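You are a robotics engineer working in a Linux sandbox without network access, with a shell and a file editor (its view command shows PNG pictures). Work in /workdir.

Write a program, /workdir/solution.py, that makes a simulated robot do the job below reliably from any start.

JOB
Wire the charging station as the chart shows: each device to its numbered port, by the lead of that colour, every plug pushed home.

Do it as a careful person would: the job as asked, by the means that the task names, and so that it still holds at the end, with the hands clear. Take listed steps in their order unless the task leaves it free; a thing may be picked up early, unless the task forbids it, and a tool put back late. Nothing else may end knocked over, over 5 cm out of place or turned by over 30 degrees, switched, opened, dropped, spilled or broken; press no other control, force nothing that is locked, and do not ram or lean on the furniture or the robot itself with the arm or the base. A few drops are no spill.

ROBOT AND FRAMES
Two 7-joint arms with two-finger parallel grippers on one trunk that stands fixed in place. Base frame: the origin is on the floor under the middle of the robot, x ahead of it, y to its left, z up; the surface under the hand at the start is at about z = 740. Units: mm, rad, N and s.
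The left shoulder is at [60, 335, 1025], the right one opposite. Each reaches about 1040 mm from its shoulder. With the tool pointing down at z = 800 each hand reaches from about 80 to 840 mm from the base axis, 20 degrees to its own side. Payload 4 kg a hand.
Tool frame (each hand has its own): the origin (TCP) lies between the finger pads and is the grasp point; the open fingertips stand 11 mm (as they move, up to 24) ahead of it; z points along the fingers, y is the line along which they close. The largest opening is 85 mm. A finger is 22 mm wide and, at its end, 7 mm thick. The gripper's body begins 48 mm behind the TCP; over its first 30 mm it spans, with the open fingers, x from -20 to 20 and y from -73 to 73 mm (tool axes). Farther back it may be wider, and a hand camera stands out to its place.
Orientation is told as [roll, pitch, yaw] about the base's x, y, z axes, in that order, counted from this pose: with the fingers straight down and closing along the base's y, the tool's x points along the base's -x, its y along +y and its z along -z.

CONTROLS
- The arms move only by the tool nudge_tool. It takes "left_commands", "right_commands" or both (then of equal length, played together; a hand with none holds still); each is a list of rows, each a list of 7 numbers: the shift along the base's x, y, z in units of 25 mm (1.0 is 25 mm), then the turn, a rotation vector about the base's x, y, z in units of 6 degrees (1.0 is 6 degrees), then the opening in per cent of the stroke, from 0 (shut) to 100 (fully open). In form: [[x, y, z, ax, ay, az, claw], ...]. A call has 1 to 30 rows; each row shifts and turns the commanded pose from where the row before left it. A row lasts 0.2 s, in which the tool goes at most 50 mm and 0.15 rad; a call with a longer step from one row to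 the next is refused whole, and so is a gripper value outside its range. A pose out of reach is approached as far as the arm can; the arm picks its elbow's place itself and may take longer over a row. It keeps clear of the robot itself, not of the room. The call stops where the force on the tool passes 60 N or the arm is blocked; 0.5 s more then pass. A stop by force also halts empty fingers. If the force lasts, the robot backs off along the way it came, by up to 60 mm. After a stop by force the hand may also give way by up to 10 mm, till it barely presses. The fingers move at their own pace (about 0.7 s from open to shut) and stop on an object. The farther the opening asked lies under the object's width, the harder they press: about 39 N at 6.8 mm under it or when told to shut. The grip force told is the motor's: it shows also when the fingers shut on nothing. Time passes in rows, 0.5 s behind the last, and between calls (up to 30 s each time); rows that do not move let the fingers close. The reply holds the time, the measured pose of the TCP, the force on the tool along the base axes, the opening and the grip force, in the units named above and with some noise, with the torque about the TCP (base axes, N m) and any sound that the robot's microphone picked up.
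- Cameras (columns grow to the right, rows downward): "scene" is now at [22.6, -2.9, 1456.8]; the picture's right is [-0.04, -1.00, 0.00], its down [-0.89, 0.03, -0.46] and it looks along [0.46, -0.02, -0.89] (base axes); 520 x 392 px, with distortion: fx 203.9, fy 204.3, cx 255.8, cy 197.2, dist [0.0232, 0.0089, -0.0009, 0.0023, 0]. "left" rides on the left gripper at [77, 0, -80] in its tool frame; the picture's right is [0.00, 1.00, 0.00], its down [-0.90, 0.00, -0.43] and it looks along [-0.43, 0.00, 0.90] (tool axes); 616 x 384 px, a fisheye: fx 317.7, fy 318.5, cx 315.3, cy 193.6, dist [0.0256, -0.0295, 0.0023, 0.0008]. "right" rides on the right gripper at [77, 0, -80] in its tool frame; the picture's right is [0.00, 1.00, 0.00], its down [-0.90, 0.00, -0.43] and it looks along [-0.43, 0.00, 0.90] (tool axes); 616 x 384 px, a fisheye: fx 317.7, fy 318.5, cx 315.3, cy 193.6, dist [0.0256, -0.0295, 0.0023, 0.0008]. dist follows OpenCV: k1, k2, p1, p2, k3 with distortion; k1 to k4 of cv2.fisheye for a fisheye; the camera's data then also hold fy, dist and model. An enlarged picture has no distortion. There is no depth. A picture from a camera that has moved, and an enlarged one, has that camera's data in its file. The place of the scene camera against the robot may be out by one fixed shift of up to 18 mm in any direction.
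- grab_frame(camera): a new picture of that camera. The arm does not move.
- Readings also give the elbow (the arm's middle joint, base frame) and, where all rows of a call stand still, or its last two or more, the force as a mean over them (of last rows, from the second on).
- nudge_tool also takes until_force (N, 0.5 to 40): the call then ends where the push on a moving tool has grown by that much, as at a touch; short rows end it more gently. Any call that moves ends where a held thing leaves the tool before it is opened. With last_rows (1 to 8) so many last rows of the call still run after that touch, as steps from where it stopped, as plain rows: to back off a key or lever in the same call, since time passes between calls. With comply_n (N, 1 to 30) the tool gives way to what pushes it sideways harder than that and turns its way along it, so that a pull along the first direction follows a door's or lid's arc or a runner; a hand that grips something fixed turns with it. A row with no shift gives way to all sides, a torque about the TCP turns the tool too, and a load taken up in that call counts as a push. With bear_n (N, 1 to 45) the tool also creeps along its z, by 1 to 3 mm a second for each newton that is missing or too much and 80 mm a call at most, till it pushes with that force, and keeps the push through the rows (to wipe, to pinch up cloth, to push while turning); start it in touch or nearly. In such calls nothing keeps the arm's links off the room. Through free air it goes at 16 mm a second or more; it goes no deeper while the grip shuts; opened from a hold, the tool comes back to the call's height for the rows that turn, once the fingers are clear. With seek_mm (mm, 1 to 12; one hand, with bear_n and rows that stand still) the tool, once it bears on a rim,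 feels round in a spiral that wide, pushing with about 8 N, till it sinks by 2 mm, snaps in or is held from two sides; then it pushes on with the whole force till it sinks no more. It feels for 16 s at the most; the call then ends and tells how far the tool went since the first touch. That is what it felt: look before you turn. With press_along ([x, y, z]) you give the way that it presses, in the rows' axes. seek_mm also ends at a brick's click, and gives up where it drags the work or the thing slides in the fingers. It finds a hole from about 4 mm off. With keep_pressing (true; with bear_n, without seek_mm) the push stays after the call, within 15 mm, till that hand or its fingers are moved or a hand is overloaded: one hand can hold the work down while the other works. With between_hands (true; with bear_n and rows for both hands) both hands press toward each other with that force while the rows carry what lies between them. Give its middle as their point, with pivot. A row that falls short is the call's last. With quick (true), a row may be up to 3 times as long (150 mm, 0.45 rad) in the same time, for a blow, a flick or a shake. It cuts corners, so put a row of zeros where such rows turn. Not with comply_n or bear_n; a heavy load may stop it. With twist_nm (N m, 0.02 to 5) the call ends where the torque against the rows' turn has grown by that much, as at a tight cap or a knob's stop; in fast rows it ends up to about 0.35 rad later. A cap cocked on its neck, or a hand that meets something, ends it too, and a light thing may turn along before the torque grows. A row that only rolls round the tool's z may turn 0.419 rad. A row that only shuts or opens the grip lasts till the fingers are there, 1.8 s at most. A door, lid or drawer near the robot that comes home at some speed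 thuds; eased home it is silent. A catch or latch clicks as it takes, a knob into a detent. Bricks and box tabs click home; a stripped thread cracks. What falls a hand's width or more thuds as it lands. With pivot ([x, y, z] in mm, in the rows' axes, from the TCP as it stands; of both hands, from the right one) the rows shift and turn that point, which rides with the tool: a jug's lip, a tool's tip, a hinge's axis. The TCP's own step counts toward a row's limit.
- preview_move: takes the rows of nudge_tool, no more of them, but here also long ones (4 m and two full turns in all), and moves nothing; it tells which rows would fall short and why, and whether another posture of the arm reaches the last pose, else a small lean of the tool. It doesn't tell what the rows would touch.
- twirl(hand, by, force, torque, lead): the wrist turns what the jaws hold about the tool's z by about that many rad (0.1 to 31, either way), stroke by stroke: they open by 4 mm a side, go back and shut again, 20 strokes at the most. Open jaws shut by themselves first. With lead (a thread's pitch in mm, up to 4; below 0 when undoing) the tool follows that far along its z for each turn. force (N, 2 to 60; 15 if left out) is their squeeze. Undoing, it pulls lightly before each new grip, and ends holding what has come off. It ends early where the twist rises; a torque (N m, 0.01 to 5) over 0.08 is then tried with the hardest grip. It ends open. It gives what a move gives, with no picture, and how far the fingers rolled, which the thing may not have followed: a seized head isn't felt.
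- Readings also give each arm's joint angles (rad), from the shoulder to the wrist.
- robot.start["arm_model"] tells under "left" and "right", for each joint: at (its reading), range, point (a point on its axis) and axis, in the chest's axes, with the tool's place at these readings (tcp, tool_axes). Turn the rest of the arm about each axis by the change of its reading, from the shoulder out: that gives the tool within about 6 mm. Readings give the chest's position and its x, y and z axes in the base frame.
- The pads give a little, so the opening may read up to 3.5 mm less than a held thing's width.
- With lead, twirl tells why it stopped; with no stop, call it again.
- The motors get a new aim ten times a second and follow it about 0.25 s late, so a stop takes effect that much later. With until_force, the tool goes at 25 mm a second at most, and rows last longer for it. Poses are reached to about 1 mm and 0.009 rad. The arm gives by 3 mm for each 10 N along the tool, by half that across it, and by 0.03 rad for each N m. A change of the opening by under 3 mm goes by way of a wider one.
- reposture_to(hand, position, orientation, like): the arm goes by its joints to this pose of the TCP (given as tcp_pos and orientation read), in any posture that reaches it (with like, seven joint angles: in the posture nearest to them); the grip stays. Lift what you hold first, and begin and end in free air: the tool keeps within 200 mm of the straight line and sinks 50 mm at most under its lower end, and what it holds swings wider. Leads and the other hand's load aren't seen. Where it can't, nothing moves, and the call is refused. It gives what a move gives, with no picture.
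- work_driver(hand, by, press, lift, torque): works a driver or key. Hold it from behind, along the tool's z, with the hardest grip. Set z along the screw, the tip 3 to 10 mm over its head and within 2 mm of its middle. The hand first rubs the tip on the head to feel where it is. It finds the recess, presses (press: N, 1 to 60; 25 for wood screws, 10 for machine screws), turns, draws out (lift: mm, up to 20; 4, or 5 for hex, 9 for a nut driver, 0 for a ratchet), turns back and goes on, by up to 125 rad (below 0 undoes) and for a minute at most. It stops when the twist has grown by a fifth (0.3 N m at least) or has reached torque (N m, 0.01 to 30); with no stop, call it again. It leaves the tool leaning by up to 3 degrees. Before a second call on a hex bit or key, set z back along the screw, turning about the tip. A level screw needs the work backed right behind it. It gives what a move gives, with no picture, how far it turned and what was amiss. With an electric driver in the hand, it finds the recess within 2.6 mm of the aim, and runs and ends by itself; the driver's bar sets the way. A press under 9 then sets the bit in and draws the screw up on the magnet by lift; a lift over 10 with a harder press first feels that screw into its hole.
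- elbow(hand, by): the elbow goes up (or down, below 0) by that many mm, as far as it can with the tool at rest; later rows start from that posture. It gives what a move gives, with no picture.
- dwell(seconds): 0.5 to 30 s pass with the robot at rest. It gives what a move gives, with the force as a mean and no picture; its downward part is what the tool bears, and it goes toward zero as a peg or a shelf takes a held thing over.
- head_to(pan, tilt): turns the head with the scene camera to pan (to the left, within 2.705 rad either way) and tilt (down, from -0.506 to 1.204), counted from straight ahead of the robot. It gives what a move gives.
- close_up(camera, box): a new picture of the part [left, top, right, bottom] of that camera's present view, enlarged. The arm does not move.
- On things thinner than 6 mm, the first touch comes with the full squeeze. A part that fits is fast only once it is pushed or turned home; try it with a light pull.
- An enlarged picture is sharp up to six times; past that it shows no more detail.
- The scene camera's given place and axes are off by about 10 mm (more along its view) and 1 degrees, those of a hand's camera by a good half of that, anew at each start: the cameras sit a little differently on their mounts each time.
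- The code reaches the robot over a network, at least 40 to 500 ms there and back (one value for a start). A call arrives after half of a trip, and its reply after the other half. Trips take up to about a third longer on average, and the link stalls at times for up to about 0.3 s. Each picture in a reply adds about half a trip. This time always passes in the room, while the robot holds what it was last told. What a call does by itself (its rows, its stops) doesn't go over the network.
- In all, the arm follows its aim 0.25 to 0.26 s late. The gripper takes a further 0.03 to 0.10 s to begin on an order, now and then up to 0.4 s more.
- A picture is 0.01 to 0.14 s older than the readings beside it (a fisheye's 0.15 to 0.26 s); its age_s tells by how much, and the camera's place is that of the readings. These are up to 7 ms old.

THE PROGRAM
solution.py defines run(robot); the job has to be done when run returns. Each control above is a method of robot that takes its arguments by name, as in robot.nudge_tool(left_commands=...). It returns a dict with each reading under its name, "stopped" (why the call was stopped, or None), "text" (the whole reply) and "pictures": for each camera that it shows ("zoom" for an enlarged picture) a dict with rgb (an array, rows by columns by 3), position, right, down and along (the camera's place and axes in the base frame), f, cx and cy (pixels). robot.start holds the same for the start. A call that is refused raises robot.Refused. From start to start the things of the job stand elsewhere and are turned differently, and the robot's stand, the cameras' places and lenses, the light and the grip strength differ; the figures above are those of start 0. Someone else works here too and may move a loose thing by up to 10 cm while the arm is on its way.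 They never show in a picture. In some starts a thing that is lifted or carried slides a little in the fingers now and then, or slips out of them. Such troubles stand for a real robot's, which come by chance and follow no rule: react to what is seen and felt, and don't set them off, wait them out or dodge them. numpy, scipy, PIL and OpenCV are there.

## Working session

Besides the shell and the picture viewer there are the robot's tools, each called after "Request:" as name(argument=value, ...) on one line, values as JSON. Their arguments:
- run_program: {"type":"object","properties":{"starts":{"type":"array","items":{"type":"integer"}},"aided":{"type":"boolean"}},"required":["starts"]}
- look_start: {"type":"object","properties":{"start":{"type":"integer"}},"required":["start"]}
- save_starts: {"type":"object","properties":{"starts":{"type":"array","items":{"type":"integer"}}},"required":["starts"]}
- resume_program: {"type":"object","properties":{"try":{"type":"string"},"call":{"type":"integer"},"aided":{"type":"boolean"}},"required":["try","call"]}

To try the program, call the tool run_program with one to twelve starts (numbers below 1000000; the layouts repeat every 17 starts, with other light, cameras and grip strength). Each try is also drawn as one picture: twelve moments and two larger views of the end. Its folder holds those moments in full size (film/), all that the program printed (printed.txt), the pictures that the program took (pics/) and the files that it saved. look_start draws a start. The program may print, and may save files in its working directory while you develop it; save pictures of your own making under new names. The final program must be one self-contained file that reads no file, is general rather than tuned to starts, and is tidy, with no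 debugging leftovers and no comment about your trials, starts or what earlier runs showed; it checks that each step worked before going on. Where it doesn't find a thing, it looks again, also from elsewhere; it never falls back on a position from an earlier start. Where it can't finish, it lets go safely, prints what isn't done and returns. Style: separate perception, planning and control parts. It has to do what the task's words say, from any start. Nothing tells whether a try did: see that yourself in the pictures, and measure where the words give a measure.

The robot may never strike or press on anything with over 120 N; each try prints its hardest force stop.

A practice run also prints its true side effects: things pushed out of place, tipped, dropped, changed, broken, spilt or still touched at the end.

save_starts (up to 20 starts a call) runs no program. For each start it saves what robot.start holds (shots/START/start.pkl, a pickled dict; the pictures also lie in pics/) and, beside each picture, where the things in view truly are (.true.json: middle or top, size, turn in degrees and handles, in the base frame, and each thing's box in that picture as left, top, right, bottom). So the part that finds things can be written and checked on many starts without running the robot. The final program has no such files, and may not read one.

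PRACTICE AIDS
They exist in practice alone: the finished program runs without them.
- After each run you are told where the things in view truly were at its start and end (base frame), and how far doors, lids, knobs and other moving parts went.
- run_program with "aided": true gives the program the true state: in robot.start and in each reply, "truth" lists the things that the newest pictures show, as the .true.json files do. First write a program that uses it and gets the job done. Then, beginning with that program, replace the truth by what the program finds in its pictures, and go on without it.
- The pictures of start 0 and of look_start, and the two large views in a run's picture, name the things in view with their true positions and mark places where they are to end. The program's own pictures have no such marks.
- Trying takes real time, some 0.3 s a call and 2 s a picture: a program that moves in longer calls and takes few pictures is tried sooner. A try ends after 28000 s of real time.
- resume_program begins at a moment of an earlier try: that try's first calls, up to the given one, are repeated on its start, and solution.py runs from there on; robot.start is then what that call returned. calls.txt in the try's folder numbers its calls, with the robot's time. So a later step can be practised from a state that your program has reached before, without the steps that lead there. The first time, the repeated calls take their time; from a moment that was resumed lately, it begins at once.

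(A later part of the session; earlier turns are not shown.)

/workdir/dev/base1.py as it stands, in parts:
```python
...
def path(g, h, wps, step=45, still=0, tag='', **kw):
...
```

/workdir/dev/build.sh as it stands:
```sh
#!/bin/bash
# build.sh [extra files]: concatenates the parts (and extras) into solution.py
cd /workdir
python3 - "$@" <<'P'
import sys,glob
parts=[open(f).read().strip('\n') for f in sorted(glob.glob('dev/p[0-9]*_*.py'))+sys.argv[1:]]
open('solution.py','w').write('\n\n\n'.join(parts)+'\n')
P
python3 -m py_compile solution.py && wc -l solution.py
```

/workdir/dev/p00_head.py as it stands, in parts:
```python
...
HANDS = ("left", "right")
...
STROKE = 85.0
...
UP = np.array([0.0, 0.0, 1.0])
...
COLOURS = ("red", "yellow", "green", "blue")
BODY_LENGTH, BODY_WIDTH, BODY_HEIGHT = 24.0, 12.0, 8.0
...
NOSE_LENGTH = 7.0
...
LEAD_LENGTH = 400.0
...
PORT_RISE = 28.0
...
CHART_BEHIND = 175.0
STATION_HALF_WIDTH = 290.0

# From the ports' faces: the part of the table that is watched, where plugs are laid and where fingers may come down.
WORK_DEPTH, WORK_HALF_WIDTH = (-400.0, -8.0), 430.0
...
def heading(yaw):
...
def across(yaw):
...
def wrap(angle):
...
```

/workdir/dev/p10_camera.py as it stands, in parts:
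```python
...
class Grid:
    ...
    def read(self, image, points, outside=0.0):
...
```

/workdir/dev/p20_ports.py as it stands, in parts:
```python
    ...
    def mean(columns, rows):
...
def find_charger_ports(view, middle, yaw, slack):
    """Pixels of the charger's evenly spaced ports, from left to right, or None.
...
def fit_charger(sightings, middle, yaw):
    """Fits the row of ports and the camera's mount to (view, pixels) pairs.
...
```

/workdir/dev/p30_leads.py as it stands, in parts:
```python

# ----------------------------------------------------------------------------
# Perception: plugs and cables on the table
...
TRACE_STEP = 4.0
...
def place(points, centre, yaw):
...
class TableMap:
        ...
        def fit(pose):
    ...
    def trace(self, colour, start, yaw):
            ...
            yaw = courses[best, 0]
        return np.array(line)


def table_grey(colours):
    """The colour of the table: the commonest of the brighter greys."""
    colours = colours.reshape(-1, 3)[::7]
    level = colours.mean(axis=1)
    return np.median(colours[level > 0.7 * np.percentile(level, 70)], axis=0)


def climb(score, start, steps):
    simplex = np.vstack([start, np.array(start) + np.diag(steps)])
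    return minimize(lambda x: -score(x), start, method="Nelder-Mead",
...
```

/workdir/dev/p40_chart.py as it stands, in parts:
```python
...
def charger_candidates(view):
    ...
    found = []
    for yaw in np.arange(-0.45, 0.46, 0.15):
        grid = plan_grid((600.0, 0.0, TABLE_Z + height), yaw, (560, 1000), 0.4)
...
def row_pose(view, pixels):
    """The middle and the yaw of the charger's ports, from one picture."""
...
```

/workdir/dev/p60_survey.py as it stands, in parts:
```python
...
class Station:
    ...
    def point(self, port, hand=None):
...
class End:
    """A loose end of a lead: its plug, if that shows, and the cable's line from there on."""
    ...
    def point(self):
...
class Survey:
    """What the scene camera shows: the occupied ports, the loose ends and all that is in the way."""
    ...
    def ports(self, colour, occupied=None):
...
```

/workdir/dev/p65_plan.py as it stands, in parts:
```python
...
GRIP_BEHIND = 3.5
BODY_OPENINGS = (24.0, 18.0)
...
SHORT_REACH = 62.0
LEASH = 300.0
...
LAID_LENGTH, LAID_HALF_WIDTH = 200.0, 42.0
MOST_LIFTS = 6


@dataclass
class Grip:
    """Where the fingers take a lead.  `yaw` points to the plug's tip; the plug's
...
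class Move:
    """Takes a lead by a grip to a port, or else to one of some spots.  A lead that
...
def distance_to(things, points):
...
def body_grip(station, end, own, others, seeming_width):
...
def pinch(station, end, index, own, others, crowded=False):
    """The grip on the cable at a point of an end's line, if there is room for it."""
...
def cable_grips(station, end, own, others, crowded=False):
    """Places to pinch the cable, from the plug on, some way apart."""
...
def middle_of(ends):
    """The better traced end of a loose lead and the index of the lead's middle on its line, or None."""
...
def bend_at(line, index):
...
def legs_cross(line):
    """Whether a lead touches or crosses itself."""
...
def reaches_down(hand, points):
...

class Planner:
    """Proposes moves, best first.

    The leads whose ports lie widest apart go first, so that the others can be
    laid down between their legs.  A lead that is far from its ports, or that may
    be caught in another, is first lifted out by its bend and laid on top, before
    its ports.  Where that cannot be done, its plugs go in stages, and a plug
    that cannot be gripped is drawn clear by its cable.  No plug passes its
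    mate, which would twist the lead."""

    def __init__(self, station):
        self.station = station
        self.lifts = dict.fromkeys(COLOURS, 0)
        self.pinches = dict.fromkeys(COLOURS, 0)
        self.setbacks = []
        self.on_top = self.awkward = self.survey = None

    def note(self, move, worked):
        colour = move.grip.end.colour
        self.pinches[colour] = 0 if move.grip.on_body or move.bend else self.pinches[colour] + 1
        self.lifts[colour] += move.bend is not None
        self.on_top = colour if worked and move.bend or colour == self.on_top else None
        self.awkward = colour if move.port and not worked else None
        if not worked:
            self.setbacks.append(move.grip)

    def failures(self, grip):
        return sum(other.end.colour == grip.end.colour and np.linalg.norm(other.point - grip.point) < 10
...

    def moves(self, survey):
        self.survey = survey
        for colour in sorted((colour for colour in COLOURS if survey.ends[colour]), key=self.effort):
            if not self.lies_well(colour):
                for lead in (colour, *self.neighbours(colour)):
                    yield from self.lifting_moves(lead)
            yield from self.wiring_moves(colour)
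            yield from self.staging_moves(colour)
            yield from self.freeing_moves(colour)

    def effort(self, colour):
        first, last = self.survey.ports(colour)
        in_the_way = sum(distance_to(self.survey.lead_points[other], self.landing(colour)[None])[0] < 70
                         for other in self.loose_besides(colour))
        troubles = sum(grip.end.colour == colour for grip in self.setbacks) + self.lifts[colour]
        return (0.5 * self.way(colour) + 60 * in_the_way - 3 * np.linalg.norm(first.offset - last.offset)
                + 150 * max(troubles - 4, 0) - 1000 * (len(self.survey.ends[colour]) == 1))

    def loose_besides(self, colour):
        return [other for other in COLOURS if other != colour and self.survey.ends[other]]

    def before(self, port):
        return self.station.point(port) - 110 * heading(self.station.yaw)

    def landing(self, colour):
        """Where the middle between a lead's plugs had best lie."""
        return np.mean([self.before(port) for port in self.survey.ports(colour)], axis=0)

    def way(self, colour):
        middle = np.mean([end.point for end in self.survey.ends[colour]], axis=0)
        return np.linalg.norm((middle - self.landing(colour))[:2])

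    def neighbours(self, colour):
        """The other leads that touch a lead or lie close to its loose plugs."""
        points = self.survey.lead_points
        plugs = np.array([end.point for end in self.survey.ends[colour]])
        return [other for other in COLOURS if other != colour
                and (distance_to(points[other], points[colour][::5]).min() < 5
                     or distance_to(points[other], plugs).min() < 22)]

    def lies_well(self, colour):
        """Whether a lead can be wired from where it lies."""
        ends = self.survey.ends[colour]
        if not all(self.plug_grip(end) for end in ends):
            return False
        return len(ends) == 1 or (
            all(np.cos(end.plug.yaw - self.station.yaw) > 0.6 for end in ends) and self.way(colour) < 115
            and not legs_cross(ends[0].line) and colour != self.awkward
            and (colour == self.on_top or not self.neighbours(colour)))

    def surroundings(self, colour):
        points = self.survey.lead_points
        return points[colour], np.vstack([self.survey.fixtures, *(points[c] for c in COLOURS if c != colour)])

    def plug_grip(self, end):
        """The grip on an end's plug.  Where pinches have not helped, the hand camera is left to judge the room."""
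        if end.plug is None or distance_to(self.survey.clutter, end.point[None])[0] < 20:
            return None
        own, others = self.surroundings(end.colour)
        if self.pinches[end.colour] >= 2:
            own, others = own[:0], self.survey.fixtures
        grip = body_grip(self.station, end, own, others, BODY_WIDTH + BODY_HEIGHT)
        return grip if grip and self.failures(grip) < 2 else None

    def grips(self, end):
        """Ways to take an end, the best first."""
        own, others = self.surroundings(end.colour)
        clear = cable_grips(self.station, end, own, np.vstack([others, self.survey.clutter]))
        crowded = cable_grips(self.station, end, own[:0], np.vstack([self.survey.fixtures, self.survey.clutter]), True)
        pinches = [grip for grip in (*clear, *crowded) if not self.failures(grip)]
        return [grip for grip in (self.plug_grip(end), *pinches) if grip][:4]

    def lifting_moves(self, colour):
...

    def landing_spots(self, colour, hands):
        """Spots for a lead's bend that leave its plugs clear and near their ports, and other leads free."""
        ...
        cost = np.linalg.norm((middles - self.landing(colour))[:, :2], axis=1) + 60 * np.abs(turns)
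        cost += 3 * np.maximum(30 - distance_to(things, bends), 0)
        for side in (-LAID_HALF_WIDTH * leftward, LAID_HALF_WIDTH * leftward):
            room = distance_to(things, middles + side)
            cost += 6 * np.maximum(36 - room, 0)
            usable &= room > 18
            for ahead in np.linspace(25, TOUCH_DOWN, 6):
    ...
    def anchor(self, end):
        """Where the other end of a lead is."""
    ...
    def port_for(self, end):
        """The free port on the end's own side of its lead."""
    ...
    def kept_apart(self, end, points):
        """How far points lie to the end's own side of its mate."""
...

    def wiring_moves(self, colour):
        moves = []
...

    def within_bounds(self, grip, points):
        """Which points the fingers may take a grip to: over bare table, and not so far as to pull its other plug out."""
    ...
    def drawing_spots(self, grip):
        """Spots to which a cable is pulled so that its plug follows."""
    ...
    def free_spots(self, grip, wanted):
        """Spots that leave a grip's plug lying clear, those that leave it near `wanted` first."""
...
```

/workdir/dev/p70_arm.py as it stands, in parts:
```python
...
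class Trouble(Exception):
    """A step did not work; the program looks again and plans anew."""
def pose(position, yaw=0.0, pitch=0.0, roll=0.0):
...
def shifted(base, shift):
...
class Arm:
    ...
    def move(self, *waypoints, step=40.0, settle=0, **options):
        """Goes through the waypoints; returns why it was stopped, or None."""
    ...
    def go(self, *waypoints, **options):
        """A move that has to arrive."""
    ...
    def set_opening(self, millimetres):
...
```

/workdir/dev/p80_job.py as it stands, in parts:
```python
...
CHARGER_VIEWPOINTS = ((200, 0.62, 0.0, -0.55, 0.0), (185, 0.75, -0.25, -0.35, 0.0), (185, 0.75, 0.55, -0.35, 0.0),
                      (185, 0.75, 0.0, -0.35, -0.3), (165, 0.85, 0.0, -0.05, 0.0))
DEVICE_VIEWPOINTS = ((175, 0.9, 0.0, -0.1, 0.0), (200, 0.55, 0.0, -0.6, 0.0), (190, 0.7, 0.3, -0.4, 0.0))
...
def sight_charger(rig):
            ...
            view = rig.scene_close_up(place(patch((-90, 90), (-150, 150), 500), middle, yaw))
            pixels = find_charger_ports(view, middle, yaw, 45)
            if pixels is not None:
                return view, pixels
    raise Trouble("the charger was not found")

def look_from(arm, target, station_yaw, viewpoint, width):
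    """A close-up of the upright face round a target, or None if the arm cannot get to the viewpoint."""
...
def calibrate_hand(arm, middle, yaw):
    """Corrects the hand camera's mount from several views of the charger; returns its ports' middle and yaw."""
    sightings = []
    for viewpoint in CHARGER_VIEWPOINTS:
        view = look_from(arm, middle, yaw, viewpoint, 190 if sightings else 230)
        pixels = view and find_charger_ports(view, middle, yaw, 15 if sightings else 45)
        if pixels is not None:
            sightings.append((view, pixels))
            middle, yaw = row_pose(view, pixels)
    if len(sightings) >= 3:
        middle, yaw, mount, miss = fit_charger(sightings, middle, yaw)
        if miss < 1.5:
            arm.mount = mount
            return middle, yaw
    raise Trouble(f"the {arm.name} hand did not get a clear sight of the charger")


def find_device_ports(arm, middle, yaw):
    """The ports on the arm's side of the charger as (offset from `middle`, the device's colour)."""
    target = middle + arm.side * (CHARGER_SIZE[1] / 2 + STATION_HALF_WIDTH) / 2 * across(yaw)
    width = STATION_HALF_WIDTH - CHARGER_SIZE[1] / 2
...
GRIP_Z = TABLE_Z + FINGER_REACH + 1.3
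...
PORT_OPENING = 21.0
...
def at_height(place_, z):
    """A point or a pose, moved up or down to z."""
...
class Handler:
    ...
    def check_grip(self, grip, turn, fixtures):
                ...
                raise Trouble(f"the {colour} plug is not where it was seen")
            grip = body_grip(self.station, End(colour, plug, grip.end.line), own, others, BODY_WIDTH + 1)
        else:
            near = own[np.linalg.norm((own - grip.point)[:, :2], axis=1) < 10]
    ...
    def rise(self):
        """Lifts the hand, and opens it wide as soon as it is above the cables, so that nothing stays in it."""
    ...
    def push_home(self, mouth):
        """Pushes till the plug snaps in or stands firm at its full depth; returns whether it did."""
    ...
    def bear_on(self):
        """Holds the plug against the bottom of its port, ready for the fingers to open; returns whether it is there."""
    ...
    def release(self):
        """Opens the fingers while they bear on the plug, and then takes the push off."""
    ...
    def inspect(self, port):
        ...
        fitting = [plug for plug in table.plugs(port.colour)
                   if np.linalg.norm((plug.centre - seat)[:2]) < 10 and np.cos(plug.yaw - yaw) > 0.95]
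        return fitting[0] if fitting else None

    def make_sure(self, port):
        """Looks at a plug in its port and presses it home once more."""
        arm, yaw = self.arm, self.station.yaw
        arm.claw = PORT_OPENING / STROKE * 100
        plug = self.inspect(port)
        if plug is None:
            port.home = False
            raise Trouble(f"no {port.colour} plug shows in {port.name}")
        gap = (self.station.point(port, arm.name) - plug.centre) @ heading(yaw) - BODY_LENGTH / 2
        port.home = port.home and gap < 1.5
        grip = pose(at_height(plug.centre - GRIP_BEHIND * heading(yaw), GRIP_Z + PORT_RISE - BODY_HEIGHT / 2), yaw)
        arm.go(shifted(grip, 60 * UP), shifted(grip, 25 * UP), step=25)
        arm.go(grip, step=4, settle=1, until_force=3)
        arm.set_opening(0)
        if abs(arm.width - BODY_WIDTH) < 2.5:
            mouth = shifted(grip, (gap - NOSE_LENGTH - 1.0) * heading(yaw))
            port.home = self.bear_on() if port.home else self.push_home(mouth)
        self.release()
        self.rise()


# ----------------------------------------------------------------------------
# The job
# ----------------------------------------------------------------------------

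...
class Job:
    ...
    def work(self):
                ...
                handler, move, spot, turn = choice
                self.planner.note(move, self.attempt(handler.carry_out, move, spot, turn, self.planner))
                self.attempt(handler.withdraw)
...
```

View /workdir/tmp/a.png

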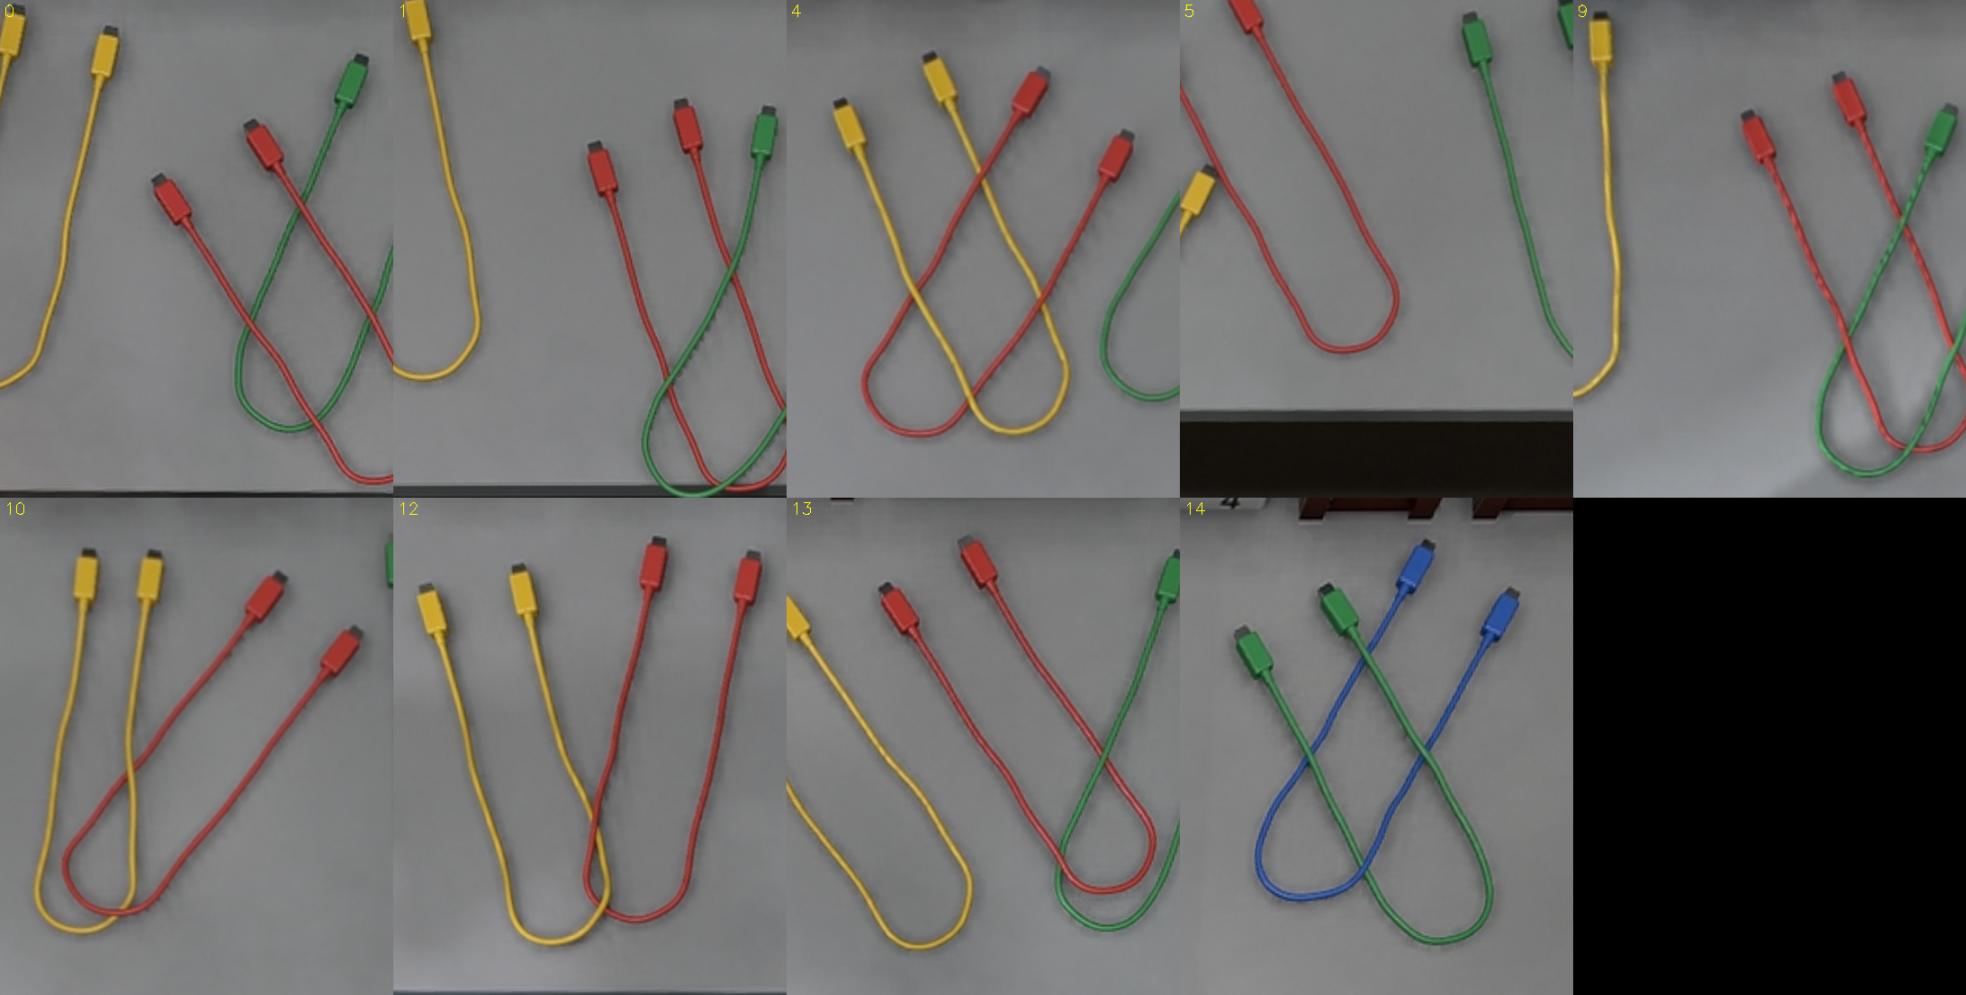

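```bash
cd /workdir; cat dev/v_sv.py; cat > tmp/t.py <<'E'
import sys; sys.path.insert(0,'/workdir/dev')
from lib import *
from v_first import firsts
for k,d,(e,st,views,ch) in firsts():
    sv=Survey(st,views); tm=sv.table
    for c in COLOURS:
        f=middle_of(sv.ends[c])
        if not f: print(k,c,'no middle'); continue
        end,mid=f; L=end.line
        t=np.arange(0,len(L)-1,0.25); fine=np.array([np.interp(t,np.arange(len(L)),L[:,j]) for j in range(3)]).T
        d_=np.gradient(fine,axis=0); n=np.c_[-d_[:,1],d_[:,0],0*t]; n/=np.linalg.norm(n,axis=1)[:,None]
        own=np.max([tm.grid.read(tm.tints[c],fine+s*n) for s in (-1,0,1)],axis=0)
        out=[]
        for o in COLOURS:
            if o==c: continue
            near=tm.grid.read(ndimage.maximum_filter(tm.tints[o],7),fine)>0.5
            lab,m=ndimage.label(near)
            ot=tm.grid.read(tm.tints[o],fine)
            for j in range(1,m+1):
                s=lab==j
                out.append(f"{o[0]}@{(t[s].mean()-mid)*4:.0f}({s.sum()}) own{own[s].min():.2f} oth{ot[s].max():.2f}")
        if out: print(k,c,len(L),'|'.join(out))
E
python tmp/t.py
```

```text
# v_sv.py rundir t0 t1 [scale] [cols]: the surveys of a run, redone with the present code
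import sys; sys.path.insert(0,'/workdir/dev')
from lib import *
def surveys(d,t0=0,t1=1e9):
    L=pickle.load(open(d+'/log.pkl','rb'))
    for k,e in enumerate(L):
        if e['kind']=='survey' and t0<=e['t']<=t1:
            s=e['station']; st=Station(s['middles'],s['yaw'],[Port(**p) for p in s['ports']])
            pics=[q for q in L[:k] if q['kind']=='pic' and q['cam']=='scene'][-2:]
            ch=next((q for q in L[k+1:] if q['kind'] in('choice','survey')),None)
            yield e,st,[View(q['pic'],e['mount']) for q in pics],(ch if ch and ch['kind']=='choice' else None)
def picture(sv,views,ch=None):
    st=sv.station
    g=plan_grid(st.on_table((-160,0))[0]+2*UP,st.yaw,(400,900),1.0); tm=TableMap(g,views)
    ends=[e for c in COLOURS for e in sv.ends[c]]
    im=draw(tm,[e.plug for e in ends if e.plug],[(e.point,(255,0,255)) for e in ends if not e.plug]+([(e.line[::3],(0,0,0) if k%2 else (255,255,255)) for k,e in enumerate(ends) if len(e.line)>12] if os.environ.get('LINES') else []))
    if ch:
        a,b=[tuple(int(x) for x in g.cell(ch[k])[::-1]) for k in('point','goal')]
        cv2.arrowedLine(im,a,b,(0,0,0),1,cv2.LINE_AA,0,0.05)
    return im
if __name__=='__main__':
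    d,t0,t1=sys.argv[1],float(sys.argv[2]),float(sys.argv[3]); sc=float(sys.argv[4]) if len(sys.argv)>4 else 0.7; cols=int(sys.argv[5]) if len(sys.argv)>5 else 2
    ims=[];lab=[]
    for e,st,views,ch in surveys(d,t0,t1):
        ims.append(picture(Survey(st,views),views,ch)); lab.append(f"{e['t']:.0f} #{e['n']}")
    mont(ims,cols,'/workdir/tmp/a.png',lab,sc)
0 red 111 y@-140(11) own0.91 oth0.00|y@-71(7) own0.89 oth0.00|y@104(11) own0.90 oth0.00|y@182(10) own0.90 oth0.00|g@-140(8) own0.91 oth0.00|g@-71(5) own0.89 oth0.00|g@104(9) own0.90 oth0.00|g@182(7) own0.91 oth0.00
0 green 110 r@-102(15) own0.00 oth0.93|r@-32(12) own0.00 oth0.88|r@63(13) own0.00 oth0.92|r@138(14) own0.00 oth0.92|y@-103(15) own0.00 oth0.54|y@-30(9) own0.00 oth0.40|y@64(14) own0.00 oth0.47|y@139(15) own0.00 oth0.43
1 red 112 y@-141(17) own0.00 oth0.55|y@-52(12) own0.00 oth0.48|y@20(14) own0.00 oth0.33|y@90(15) own0.00 oth0.34|g@-140(14) own0.00 oth0.92|g@-52(12) own0.00 oth0.97|g@20(14) own0.00 oth0.89|g@90(13) own0.00 oth0.84
1 green 109 r@-138(12) own0.90 oth0.00|r@-63(11) own0.85 oth0.00|r@40(12) own0.89 oth0.00|r@98(10) own0.90 oth0.00|y@-138(15) own0.90 oth0.00|y@-63(13) own0.85 oth0.00|y@40(12) own0.89 oth0.00|y@98(10) own0.90 oth0.00
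4 red 112 y@-172(12) own0.98 oth0.00|y@-93(15) own0.00 oth1.00|y@54(14) own0.00 oth1.00|y@125(15) own0.97 oth0.00
4 yellow 112 r@-168(15) own0.00 oth1.00|r@-86(15) own0.00 oth1.00|r@44(10) own0.96 oth0.00|r@114(10) own1.00 oth0.00
5 green 110 b@16(14) own0.00 oth1.00|b@64(20) own0.90 oth0.00
5 blue 110 g@26(6) own0.96 oth0.00|g@75(21) own0.00 oth0.91
9 red 112 y@-150(14) own0.00 oth0.48|y@-70(17) own0.00 oth0.30|y@90(6) own1.00 oth0.00|g@-150(12) own0.00 oth0.79|g@-70(13) own0.00 oth0.97|g@16(12) own0.00 oth0.87|g@92(8) own1.00 oth0.00
9 green 110 r@-166(11) own0.79 oth0.00|r@-90(17) own0.00 oth1.00|r@38(9) own0.85 oth0.00|r@101(11) own0.92 oth0.00|y@-166(12) own0.79 oth0.00|y@-87(9) own0.00 oth0.38|y@102(14) own0.92 oth0.00
10 red 112 y@-99(15) own0.00 oth1.00|y@16(20) own0.84 oth0.00
10 yellow 112 r@-115(17) own0.92 oth0.00|r@-30(18) own0.00 oth1.00
12 red 112 y@-72(27) own0.98 oth0.00|y@-21(15) own0.00 oth1.00
12 yellow 111 r@28(10) own0.98 oth0.00|r@76(28) own0.00 oth1.00
13 red 111 y@-49(15) own0.86 oth0.00|y@86(14) own0.00 oth0.60|g@-54(4) own0.88 oth0.00|g@-46(6) own0.90 oth0.00|g@86(12) own0.00 oth0.94
13 green 110 r@38(18) own0.00 oth0.95|r@104(10) own0.92 oth0.00|y@38(19) own0.00 oth0.52|y@104(12) own0.92 oth0.00
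14 green 110 b@-155(9) own0.90 oth0.00|b@-83(15) own0.00 oth1.00|b@118(8) own0.73 oth0.00|b@185(9) own0.89 oth0.00
14 blue 111 g@-132(11) own0.00 oth0.76|g@-56(9) own1.00 oth0.00|g@92(12) own0.00 oth0.95|g@160(12) own0.00 oth0.95
```

```bash
cd /workdir; cp -r dev tmp/bak2; python - <<'E'
import sys; sys.path.insert(0,'dev')
from sub import *
sub('p30','''        return np.array(line)


def table_grey''','''        return np.array(line)

    def coverings(self, colour, line):
        """Where other leads lie on top of a cable, as (index on its line, colour)."""
        places = np.arange(0, len(line) - 0.9, 0.25)
        points = np.column_stack([np.interp(places, np.arange(len(line)), axis) for axis in line.T])
        shown = {other: self.grid.read(tint, points) for other, tint in self.tints.items()}
        return {(int(round(index)), other) for other in COLOURS
                for index in places[(shown[colour] < 0.2) & (shown[other] > 0.68)]}


def table_grey''')

sub('p65','MOST_LIFTS = 6\n','''MOST_LIFTS = 6
# A loose lead that lies on another nearer than this to the fingers is lifted along with it.
SHEDDING = 105.0
''')
cut('p65','class Planner:','    def failures','''class Planner:
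    """Proposes moves, best first.

    A lead goes before those that are wired between its legs, and before those
    that it lies on.  A lead that is far from its ports, or that lies under
    another, is first lifted out by its bend and laid on top, before its ports.
    Where that cannot be done, its plugs go in stages, and a plug that cannot be
    gripped is drawn clear by its cable.  No plug passes its mate, which would
    twist the lead."""

    def __init__(self, station):
        self.station = station
        self.landings = {colour: [] for colour in COLOURS}
        self.pinches = dict.fromkeys(COLOURS, 0)
        self.setbacks = []
        self.awkward = self.survey = None

    def note(self, move, spot, worked):
        colour = move.grip.end.colour
        self.pinches[colour] = 0 if move.grip.on_body or move.bend else self.pinches[colour] + 1
        self.awkward = colour if move.port and not worked else None
        if move.bend:
            self.landings[colour].append(spot)
        if not worked:
            self.setbacks.append(move.grip)

''')
cut('p65','    def moves(self, survey):','    def loose_besides','''    def moves(self, survey):
        self.survey = survey
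        for colour in sorted((colour for colour in COLOURS if survey.ends[colour]), key=self.effort):
            if not self.lies_well(colour):
                for lead in (colour, *self.neighbours(colour)):
                    yield from self.lifting_moves(lead)
            yield from self.wiring_moves(colour)
            yield from self.staging_moves(colour)
            if self.pinches[colour] < 2:
                yield from self.freeing_moves(colour, SHORT_REACH)
            yield from self.wiring_moves(colour, crowded=True)
            yield from self.staging_moves(colour, crowded=True)
            yield from self.freeing_moves(colour, LEAD_LENGTH)

    def effort(self, colour):
        if len(self.survey.ends[colour]) == 1:
            effort = -1000.0
        else:
            effort = 0.0 if self.lies_well(colour) else min((cost for cost, _ in self.bend_grips(colour)), default=400)
        for other in self.loose_besides(colour):
            effort += 60 * (distance_to(self.survey.lead_points[other], self.landing(colour)[None])[0] < 70)
            effort += 300 * self.encloses(other, colour)
        troubles = sum(grip.end.colour == colour for grip in self.setbacks) + len(self.landings[colour])
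        return effort + 0.5 * self.way(colour) + 150 * max(troubles - 4, 0)

    def encloses(self, outer, inner):
        """Whether the ports of one lead lie on both sides of those of another."""
        first, last = (port.offset for port in self.survey.ports(outer))
        return all((port.offset - first) @ (port.offset - last) < 0 for port in self.survey.ports(inner))

''')
cut('p65','    def neighbours(self','    def landing_spots','''    def neighbours(self, colour):
        """The leads that lie on a lead or close to its loose plugs, unless lifting them has not helped."""
        plugs = np.array([end.point for end in self.survey.ends[colour]])
        return [other for other in self.loose_besides(colour) if len(self.landings[other]) < 3
                and (other in self.on_top_of(colour) or distance_to(self.survey.lead_points[other], plugs).min() < 22)]

    def on_top_of(self, colour):
        return {other for end in self.survey.ends[colour] for _, other in self.survey.table.coverings(colour, end.line)}

    def lies_well(self, colour):
        """Whether a lead can be wired from where it lies."""
        ends = self.survey.ends[colour]
        if not all(self.plug_grip(end) for end in ends):
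            return False
        return len(ends) == 1 or (
            all(np.cos(end.plug.yaw - self.station.yaw) > 0.6 for end in ends) and self.way(colour) < 115
            and not legs_cross(ends[0].line) and colour != self.awkward and not self.on_top_of(colour))

    def surroundings(self, colour):
        points = self.survey.lead_points
        return points[colour], np.vstack([self.survey.fixtures, *(points[c] for c in COLOURS if c != colour)])

    def plug_grip(self, end, crowded=False):
        """The grip on an end's plug, if there is room for it; a crowded one does not heed the cables."""
        if end.plug is None or distance_to(self.survey.clutter, end.point[None])[0] < 20:
            return None
        own, others = (np.empty((0, 3)), self.survey.fixtures) if crowded else self.surroundings(end.colour)
        grip = body_grip(self.station, end, own, others, BODY_WIDTH + BODY_HEIGHT)
        return replace(grip, crowded=crowded) if grip and self.failures(grip) < 2 else None

    def cable_pinches(self, end):
        """Ways to take an end by its cable, the best first."""
        own, others = self.surroundings(end.colour)
        clear = cable_grips(self.station, end, own, np.vstack([others, self.survey.clutter]))
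        crowded = cable_grips(self.station, end, own[:0], np.vstack([self.survey.fixtures, self.survey.clutter]), True)
        return [grip for grip in (*clear, *crowded) if not self.failures(grip)][:4]

    def bend_grips(self, colour):
        """Pinches near the middle of a loose lead as (cost, grip), the best first."""
        ends = self.survey.ends[colour]
        found = len(ends) == 2 and len(self.landings[colour]) < MOST_LIFTS and middle_of(ends)
        if not found:
            return []
        end, middle = found
        own, others = self.surroundings(colour)
        others = np.vstack([others, self.survey.clutter])
        loads = [index for index, other in self.survey.table.coverings(colour, end.line)
                 if len(self.survey.ends[other]) == 2]

        def cost(index):
            clear = TRACE_STEP * min((abs(index - load) for load in loads), default=np.inf)
            return 2 * abs(index - middle) + 10 * max(SHEDDING - clear, 0)

        grips = {}
        for index in sorted(range(middle - 12, middle + 13), key=cost):
            grip = all(abs(index - other) > 3 for other in grips) and pinch(self.station, end, index, own, others)
            if grip and not self.failures(grip) and any(reaches_down(hand, grip.point) for hand in HANDS):
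                grips[index] = grip
        return [(cost(index), grip) for index, grip in grips.items()]

    def lifting_moves(self, colour):
        """Moves that lift a lead by its bend and lay it down before its ports."""
        for _, grip in self.bend_grips(colour):
            end, middle = middle_of(self.survey.ends[colour])
            hands = [hand for hand in HANDS if reaches_down(hand, grip.point)]
            yield Move(grip, spots=self.landing_spots(colour, hands), bend=bend_at(end.line, middle))

''')
sub('p65','''        cost += 3 * np.maximum(30 - distance_to(things, bends), 0)
''','''        cost += 3 * np.maximum(30 - distance_to(things, bends), 0)
        for earlier in self.landings[colour]:
            cost += 4 * np.maximum(20 - distance_to(place(np.array([[LAID_LENGTH, 0.0]]), earlier.point, earlier.yaw),
                                                    middles), 0)
''')
cut('p65','    def wiring_moves','    def within_bounds','''    def wiring_moves(self, colour, crowded=False):
        """Moves that plug an end in; first the end with less room, or whose mate is drawn to where it has more."""
        moves, things = [], self.surroundings(colour)[1]
        forward, leftward = heading(self.station.yaw), across(self.station.yaw)
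        for end in self.survey.ends[colour]:
            grip, port = self.plug_grip(end, crowded), self.port_for(end)
            seat = self.station.point(port) - BODY_LENGTH / 2 * forward
            span = np.linalg.norm(seat - self.anchor(end))
            if grip and span < LEASH and self.kept_apart(end, seat) > 15:
                way = seat - end.point
                mate = self.anchor(end) + 0.4 * (way @ forward) * forward + 0.7 * (way @ leftward) * leftward
                room = distance_to(things, np.array([mate, mate - 30 * forward])).min()
                moves.append((0.3 * span + 3 * max(45 - room, 0) + 150 * self.failures(grip), Move(grip, port)))
        return [move for _, move in sorted(moves, key=lambda entry: entry[0])]

    def staging_moves(self, colour, crowded=False):
        """Moves that lay a plug nearer to its port, or turn it so that the hand there can take it."""
        moves = []
        for end in self.survey.ends[colour]:
            grip, wanted = self.plug_grip(end, crowded), self.before(self.port_for(end))
            spots = self.free_spots(grip, wanted) if grip else []
            if spots:
                gain = np.linalg.norm((grip.point - wanted)[:2]) - np.linalg.norm((spots[0].point - wanted)[:2])
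                moves.append((gain, Move(grip, spots=spots)))
        blocked = len(moves) < len(self.survey.ends[colour])
        return [move for gain, move in sorted(moves, key=lambda entry: -entry[0]) if gain > 40 or not blocked]

    def freeing_moves(self, colour, longest):
        """Moves that take a plug by its cable, at most so far from it, to where it can be gripped."""
        moves = []
        for end in self.survey.ends[colour]:
            wanted = 0.6 * end.point + 0.4 * self.before(self.port_for(end))
            for grip in self.cable_pinches(end):
                cost = grip.reach + 1000 * grip.crowded + 2000 * (self.plug_grip(end) is not None)
                if grip.reach < longest and (cost < 1000 or longest > SHORT_REACH):
                    spots = self.free_spots(grip, wanted) if grip.reach < SHORT_REACH else []
                    moves.append((cost, Move(grip, spots=spots or self.drawing_spots(grip))))
        return [move for _, move in sorted(moves, key=lambda entry: entry[0])]

''')
sub('p65','first the end with less room, or whose mate is drawn to where it has more.','first the one whose mate is drawn to where it has more room.')

# control
sub('p80','(165, 0.85, 0.0, -0.05, 0.0))','(180, 0.86, 0.0, -0.08, 0.0))')
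sub('p80','''            pixels = find_charger_ports(view, middle, yaw, 45)
            if pixels is not None:
                return view, pixels
''','''            for guess in sorted(STATION_YAWS, key=lambda guess: abs(guess - yaw / 2)):
                pixels = find_charger_ports(view, middle, guess, 45)
                if pixels is not None:
                    return view, pixels
''')
sub('p40','for yaw in np.arange(-0.45, 0.46, 0.15):','for yaw in STATION_YAWS:')
sub('p00','STATION_HALF_WIDTH = 290.0\n','STATION_HALF_WIDTH = 290.0\nSTATION_YAWS = np.linspace(-0.45, 0.45, 7)\n')
cut('p80','    sightings = []\n    for viewpoint in CHARGER','def find_device_ports','''    sightings = []
    for viewpoint in CHARGER_VIEWPOINTS:
        view = look_from(arm, middle, yaw, viewpoint, 190 if sightings else 230)
        pixels = view and find_charger_ports(view, middle, yaw, 15 if sightings else 45)
        if pixels is not None:
            if not sightings:
                middle, yaw = row_pose(view, pixels)
            sightings.append((view, pixels))
    for count in range(len(sightings), 2, -1):
        fits = [fit_charger(some, middle, yaw) for some in combinations(sightings, count)]
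        fitted_middle, fitted_yaw, mount, miss = min(fits, key=lambda fit: fit[-1])
        if miss < 1.5:
            arm.mount = mount
            return fitted_middle, fitted_yaw
    raise Trouble(f"the {arm.name} hand did not get a clear sight of the charger")


''')
sub('p80','''            grip = body_grip(self.station, End(colour, plug, grip.end.line), own, others, BODY_WIDTH + 1)
''','''            end = End(colour, plug, grip.end.line)
            forced = Grip(end, plug.centre - GRIP_BEHIND * heading(plug.yaw), plug.yaw, BODY_OPENINGS[-1], GRIP_BEHIND)
            grip = body_grip(self.station, end, own, others, BODY_WIDTH + 1) or (forced if grip.crowded else None)
''')
sub('p80','self.planner.note(move, self.attempt(','self.planner.note(move, spot, self.attempt(')
sub('p80','np.linalg.norm((plug.centre - seat)[:2]) < 10 and np.cos(plug.yaw - yaw) > 0.95]','np.linalg.norm((plug.centre - seat)[:2]) < 14 and np.cos(plug.yaw - yaw) > 0.85]')
cut('p80','    def make_sure','# ------','''    def make_sure(self, port):
        """Looks at a plug in its port and presses it home once more.  One that will not go home stays in the hand."""
        arm, yaw = self.arm, self.station.yaw
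        arm.claw = PORT_OPENING / STROKE * 100
        plug = self.inspect(port)
        if plug is None:
            port.home = False
            raise Trouble(f"no {port.colour} plug shows in {port.name}")
        gap = (self.station.point(port, arm.name) - plug.centre) @ heading(yaw) - BODY_LENGTH / 2
        port.home = port.home and gap < 1.5 and abs(wrap(plug.yaw - yaw)) < 0.1
        grip = pose(at_height(plug.centre - GRIP_BEHIND * heading(yaw), GRIP_Z + PORT_RISE - BODY_HEIGHT / 2), yaw)
        arm.go(shifted(grip, 60 * UP), shifted(grip, 25 * UP), step=25)
        arm.go(grip, step=4, settle=1, until_force=3)
        arm.set_opening(0)
        if abs(arm.width - BODY_WIDTH) < 2.5:
            mouth = shifted(grip, (gap - NOSE_LENGTH - 1.0) * heading(yaw))
            port.home = self.bear_on() if port.home else self.push_home(mouth)
            if not port.home:
                raise Trouble(f"the {port.colour} plug does not go home in {port.name}")
        self.release()
        self.rise()


''')
E
cat dev/t_first.py; dev/build.sh dev/x_trace.py; python dev/t_first.py
```

```text
import sys,time; sys.path.insert(0,'/workdir/dev')
from lib import *
from v_first import firsts
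from v_sv import picture
ims=[];lab=[]
for k,d,(e,st,views,ch) in firsts():
    sv=Survey(st,views); P=Planner(st); t=time.time(); m=next(P.moves(sv)); t=time.time()-t
    im=picture(sv,views); g=plan_grid(st.on_table((-160,0))[0]+2*UP,st.yaw,(400,900),1.0)
    px=lambda p: tuple(int(x) for x in g.cell(p)[::-1])
    out=[]
    for c,col in zip(COLOURS,((0,0,255),(0,255,255),(0,255,0),(255,80,0))):
        mv=next(P.lifting_moves(c),None); ok=P.lies_well(c)
        out.append(f"{c[0]} {'OK' if ok else '--'} {P.effort(c):.0f} "+(f"off {np.linalg.norm(mv.grip.point-mv.bend.point):.0f} n{len(mv.spots)}" if mv else 'nogrip'))
        if mv: cv2.circle(im,px(mv.grip.point),6,col,2)
        if mv and mv.spots and not ok and c==m.grip.end.colour:
            s=mv.spots[0]; q=place(np.array([[212,-42],[30,-42],[0,0],[30,42],[212,42.]]),s.point,s.yaw)
            cv2.polylines(im,[np.int32([px(p) for p in q])],False,col,1,cv2.LINE_AA)
    print(k,f'{t:.2f}',m.grip.end.colour,'lift' if m.bend else m.port and m.port.name,' | '.join(out))
    ims.append(im); lab.append(str(k))
mont(ims,3,'/workdir/tmp/a.png',lab,0.62)
1925 solution.py
0 0.66 red lift r -- 118 off 0 n6 | y -- 524 off 0 n6 | g -- 660 off 16 n6 | b -- 582 off 0 n6
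1 0.05 green the charger's port 3 r -- 902 off 42 n6 | y -- 506 off 0 n6 | g OK 32 off 0 n6 | b -- 597 off 0 n6
2 0.04 red the charger's port 2 r OK 71 off 0 n6 | y -- 582 off 0 n6 | g OK 115 off 0 n6 | b -- 490 off 0 n6
3 0.05 red the charger's port 2 r OK 91 off 0 n6 | y -- 579 off 0 n6 | g OK 110 off 0 n6 | b -- 509 off 12 n6
4 0.05 green the charger's port 3 r -- 438 off 20 n6 | y -- 560 off 23 n6 | g OK 94 off 0 n6 | b -- 570 off 0 n6
5 0.05 red the charger's port 2 r OK 87 off 0 n6 | y -- 464 off 0 n6 | g -- 486 off 44 n6 | b -- 602 off 35 n6
6 0.04 green device 4 from the left r OK 88 off 0 n6 | y -- 510 off 0 n6 | g OK 26 off 0 n6 | b -- 581 off 0 n6
7 0.04 green the charger's port 3 r OK 98 off 0 n6 | y -- 578 off 0 n6 | g OK 82 off 0 n6 | b -- 494 off 0 n6
8 0.04 red the charger's port 2 r OK 85 off 0 n6 | y -- 513 off 0 n6 | g OK 92 off 0 n6 | b -- 507 off 0 n6
9 0.79 green lift r -- 681 off 23 n6 | y -- 595 off 0 n6 | g -- 216 off 8 n6 | b -- 630 off 26 n6
10 0.64 green lift r -- 478 nogrip | y -- 1017 off 27 n6 | g -- 138 off 0 n6 | b -- 551 off 0 n6
11 0.04 green the charger's port 3 r OK 110 off 0 n6 | y -- 499 off 0 n6 | g OK 91 off 0 n6 | b -- 568 off 0 n6
12 0.68 green lift r -- 479 off 43 n6 | y -- 541 off 33 n6 | g -- 135 off 0 n6 | b -- 558 off 0 n6
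13 0.70 green lift r -- 739 off 40 n6 | y -- 546 off 0 n6 | g -- 467 off 27 n6 | b -- 586 off 0 n6
14 0.05 red the charger's port 2 r OK 94 off 0 n6 | y -- 550 off 0 n6 | g -- 99 off 27 n6 | b -- 572 off 16 n6
15 0.04 red the charger's port 2 r OK 84 off 0 n6 | y -- 570 off 0 n6 | g OK 116 off 0 n6 | b -- 581 off 0 n6
```

```bash
cd /workdir; python - <<'E'
import sys; sys.path.insert(0,'dev')
from sub import *
sub('p65','range(middle - 12, middle + 13), key=cost','range(middle - 16, middle + 17), key=cost')
sub('p65','return 2 * abs(index - middle) + 10 *','return 0.4 * (index - middle) ** 2 + 10 *')
E
dev/build.sh dev/x_trace.py; python dev/t_first.py | grep -E '^(0|1|4|5|9|10|12|13|14) '
```

```text
1925 solution.py
0 0.62 red lift r -- 118 off 0 n6 | y -- 524 off 0 n6 | g -- 658 off 16 n6 | b -- 582 off 0 n6
1 0.05 green the charger's port 3 r -- 877 off 49 n6 | y -- 506 off 0 n6 | g OK 32 off 0 n6 | b -- 597 off 0 n6
4 0.05 green the charger's port 3 r -- 438 off 20 n6 | y -- 562 off 23 n6 | g OK 94 off 0 n6 | b -- 570 off 0 n6
5 0.05 red the charger's port 2 r OK 87 off 0 n6 | y -- 464 off 0 n6 | g -- 404 off 57 n6 | b -- 617 off 35 n6
9 0.79 green lift r -- 683 off 23 n6 | y -- 595 off 0 n6 | g -- 213 off 8 n6 | b -- 636 off 26 n6
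10 0.65 green lift r -- 157 off 51 n6 | y -- 1023 off 27 n6 | g -- 138 off 0 n6 | b -- 551 off 0 n6
12 0.69 green lift r -- 398 off 57 n6 | y -- 555 off 33 n6 | g -- 135 off 0 n6 | b -- 558 off 0 n6
13 0.65 green lift r -- 766 off 40 n6 | y -- 546 off 0 n6 | g -- 473 off 27 n6 | b -- 586 off 0 n6
14 0.05 red the charger's port 2 r OK 94 off 0 n6 | y -- 550 off 0 n6 | g -- 104 off 27 n6 | b -- 570 off 16 n6
```

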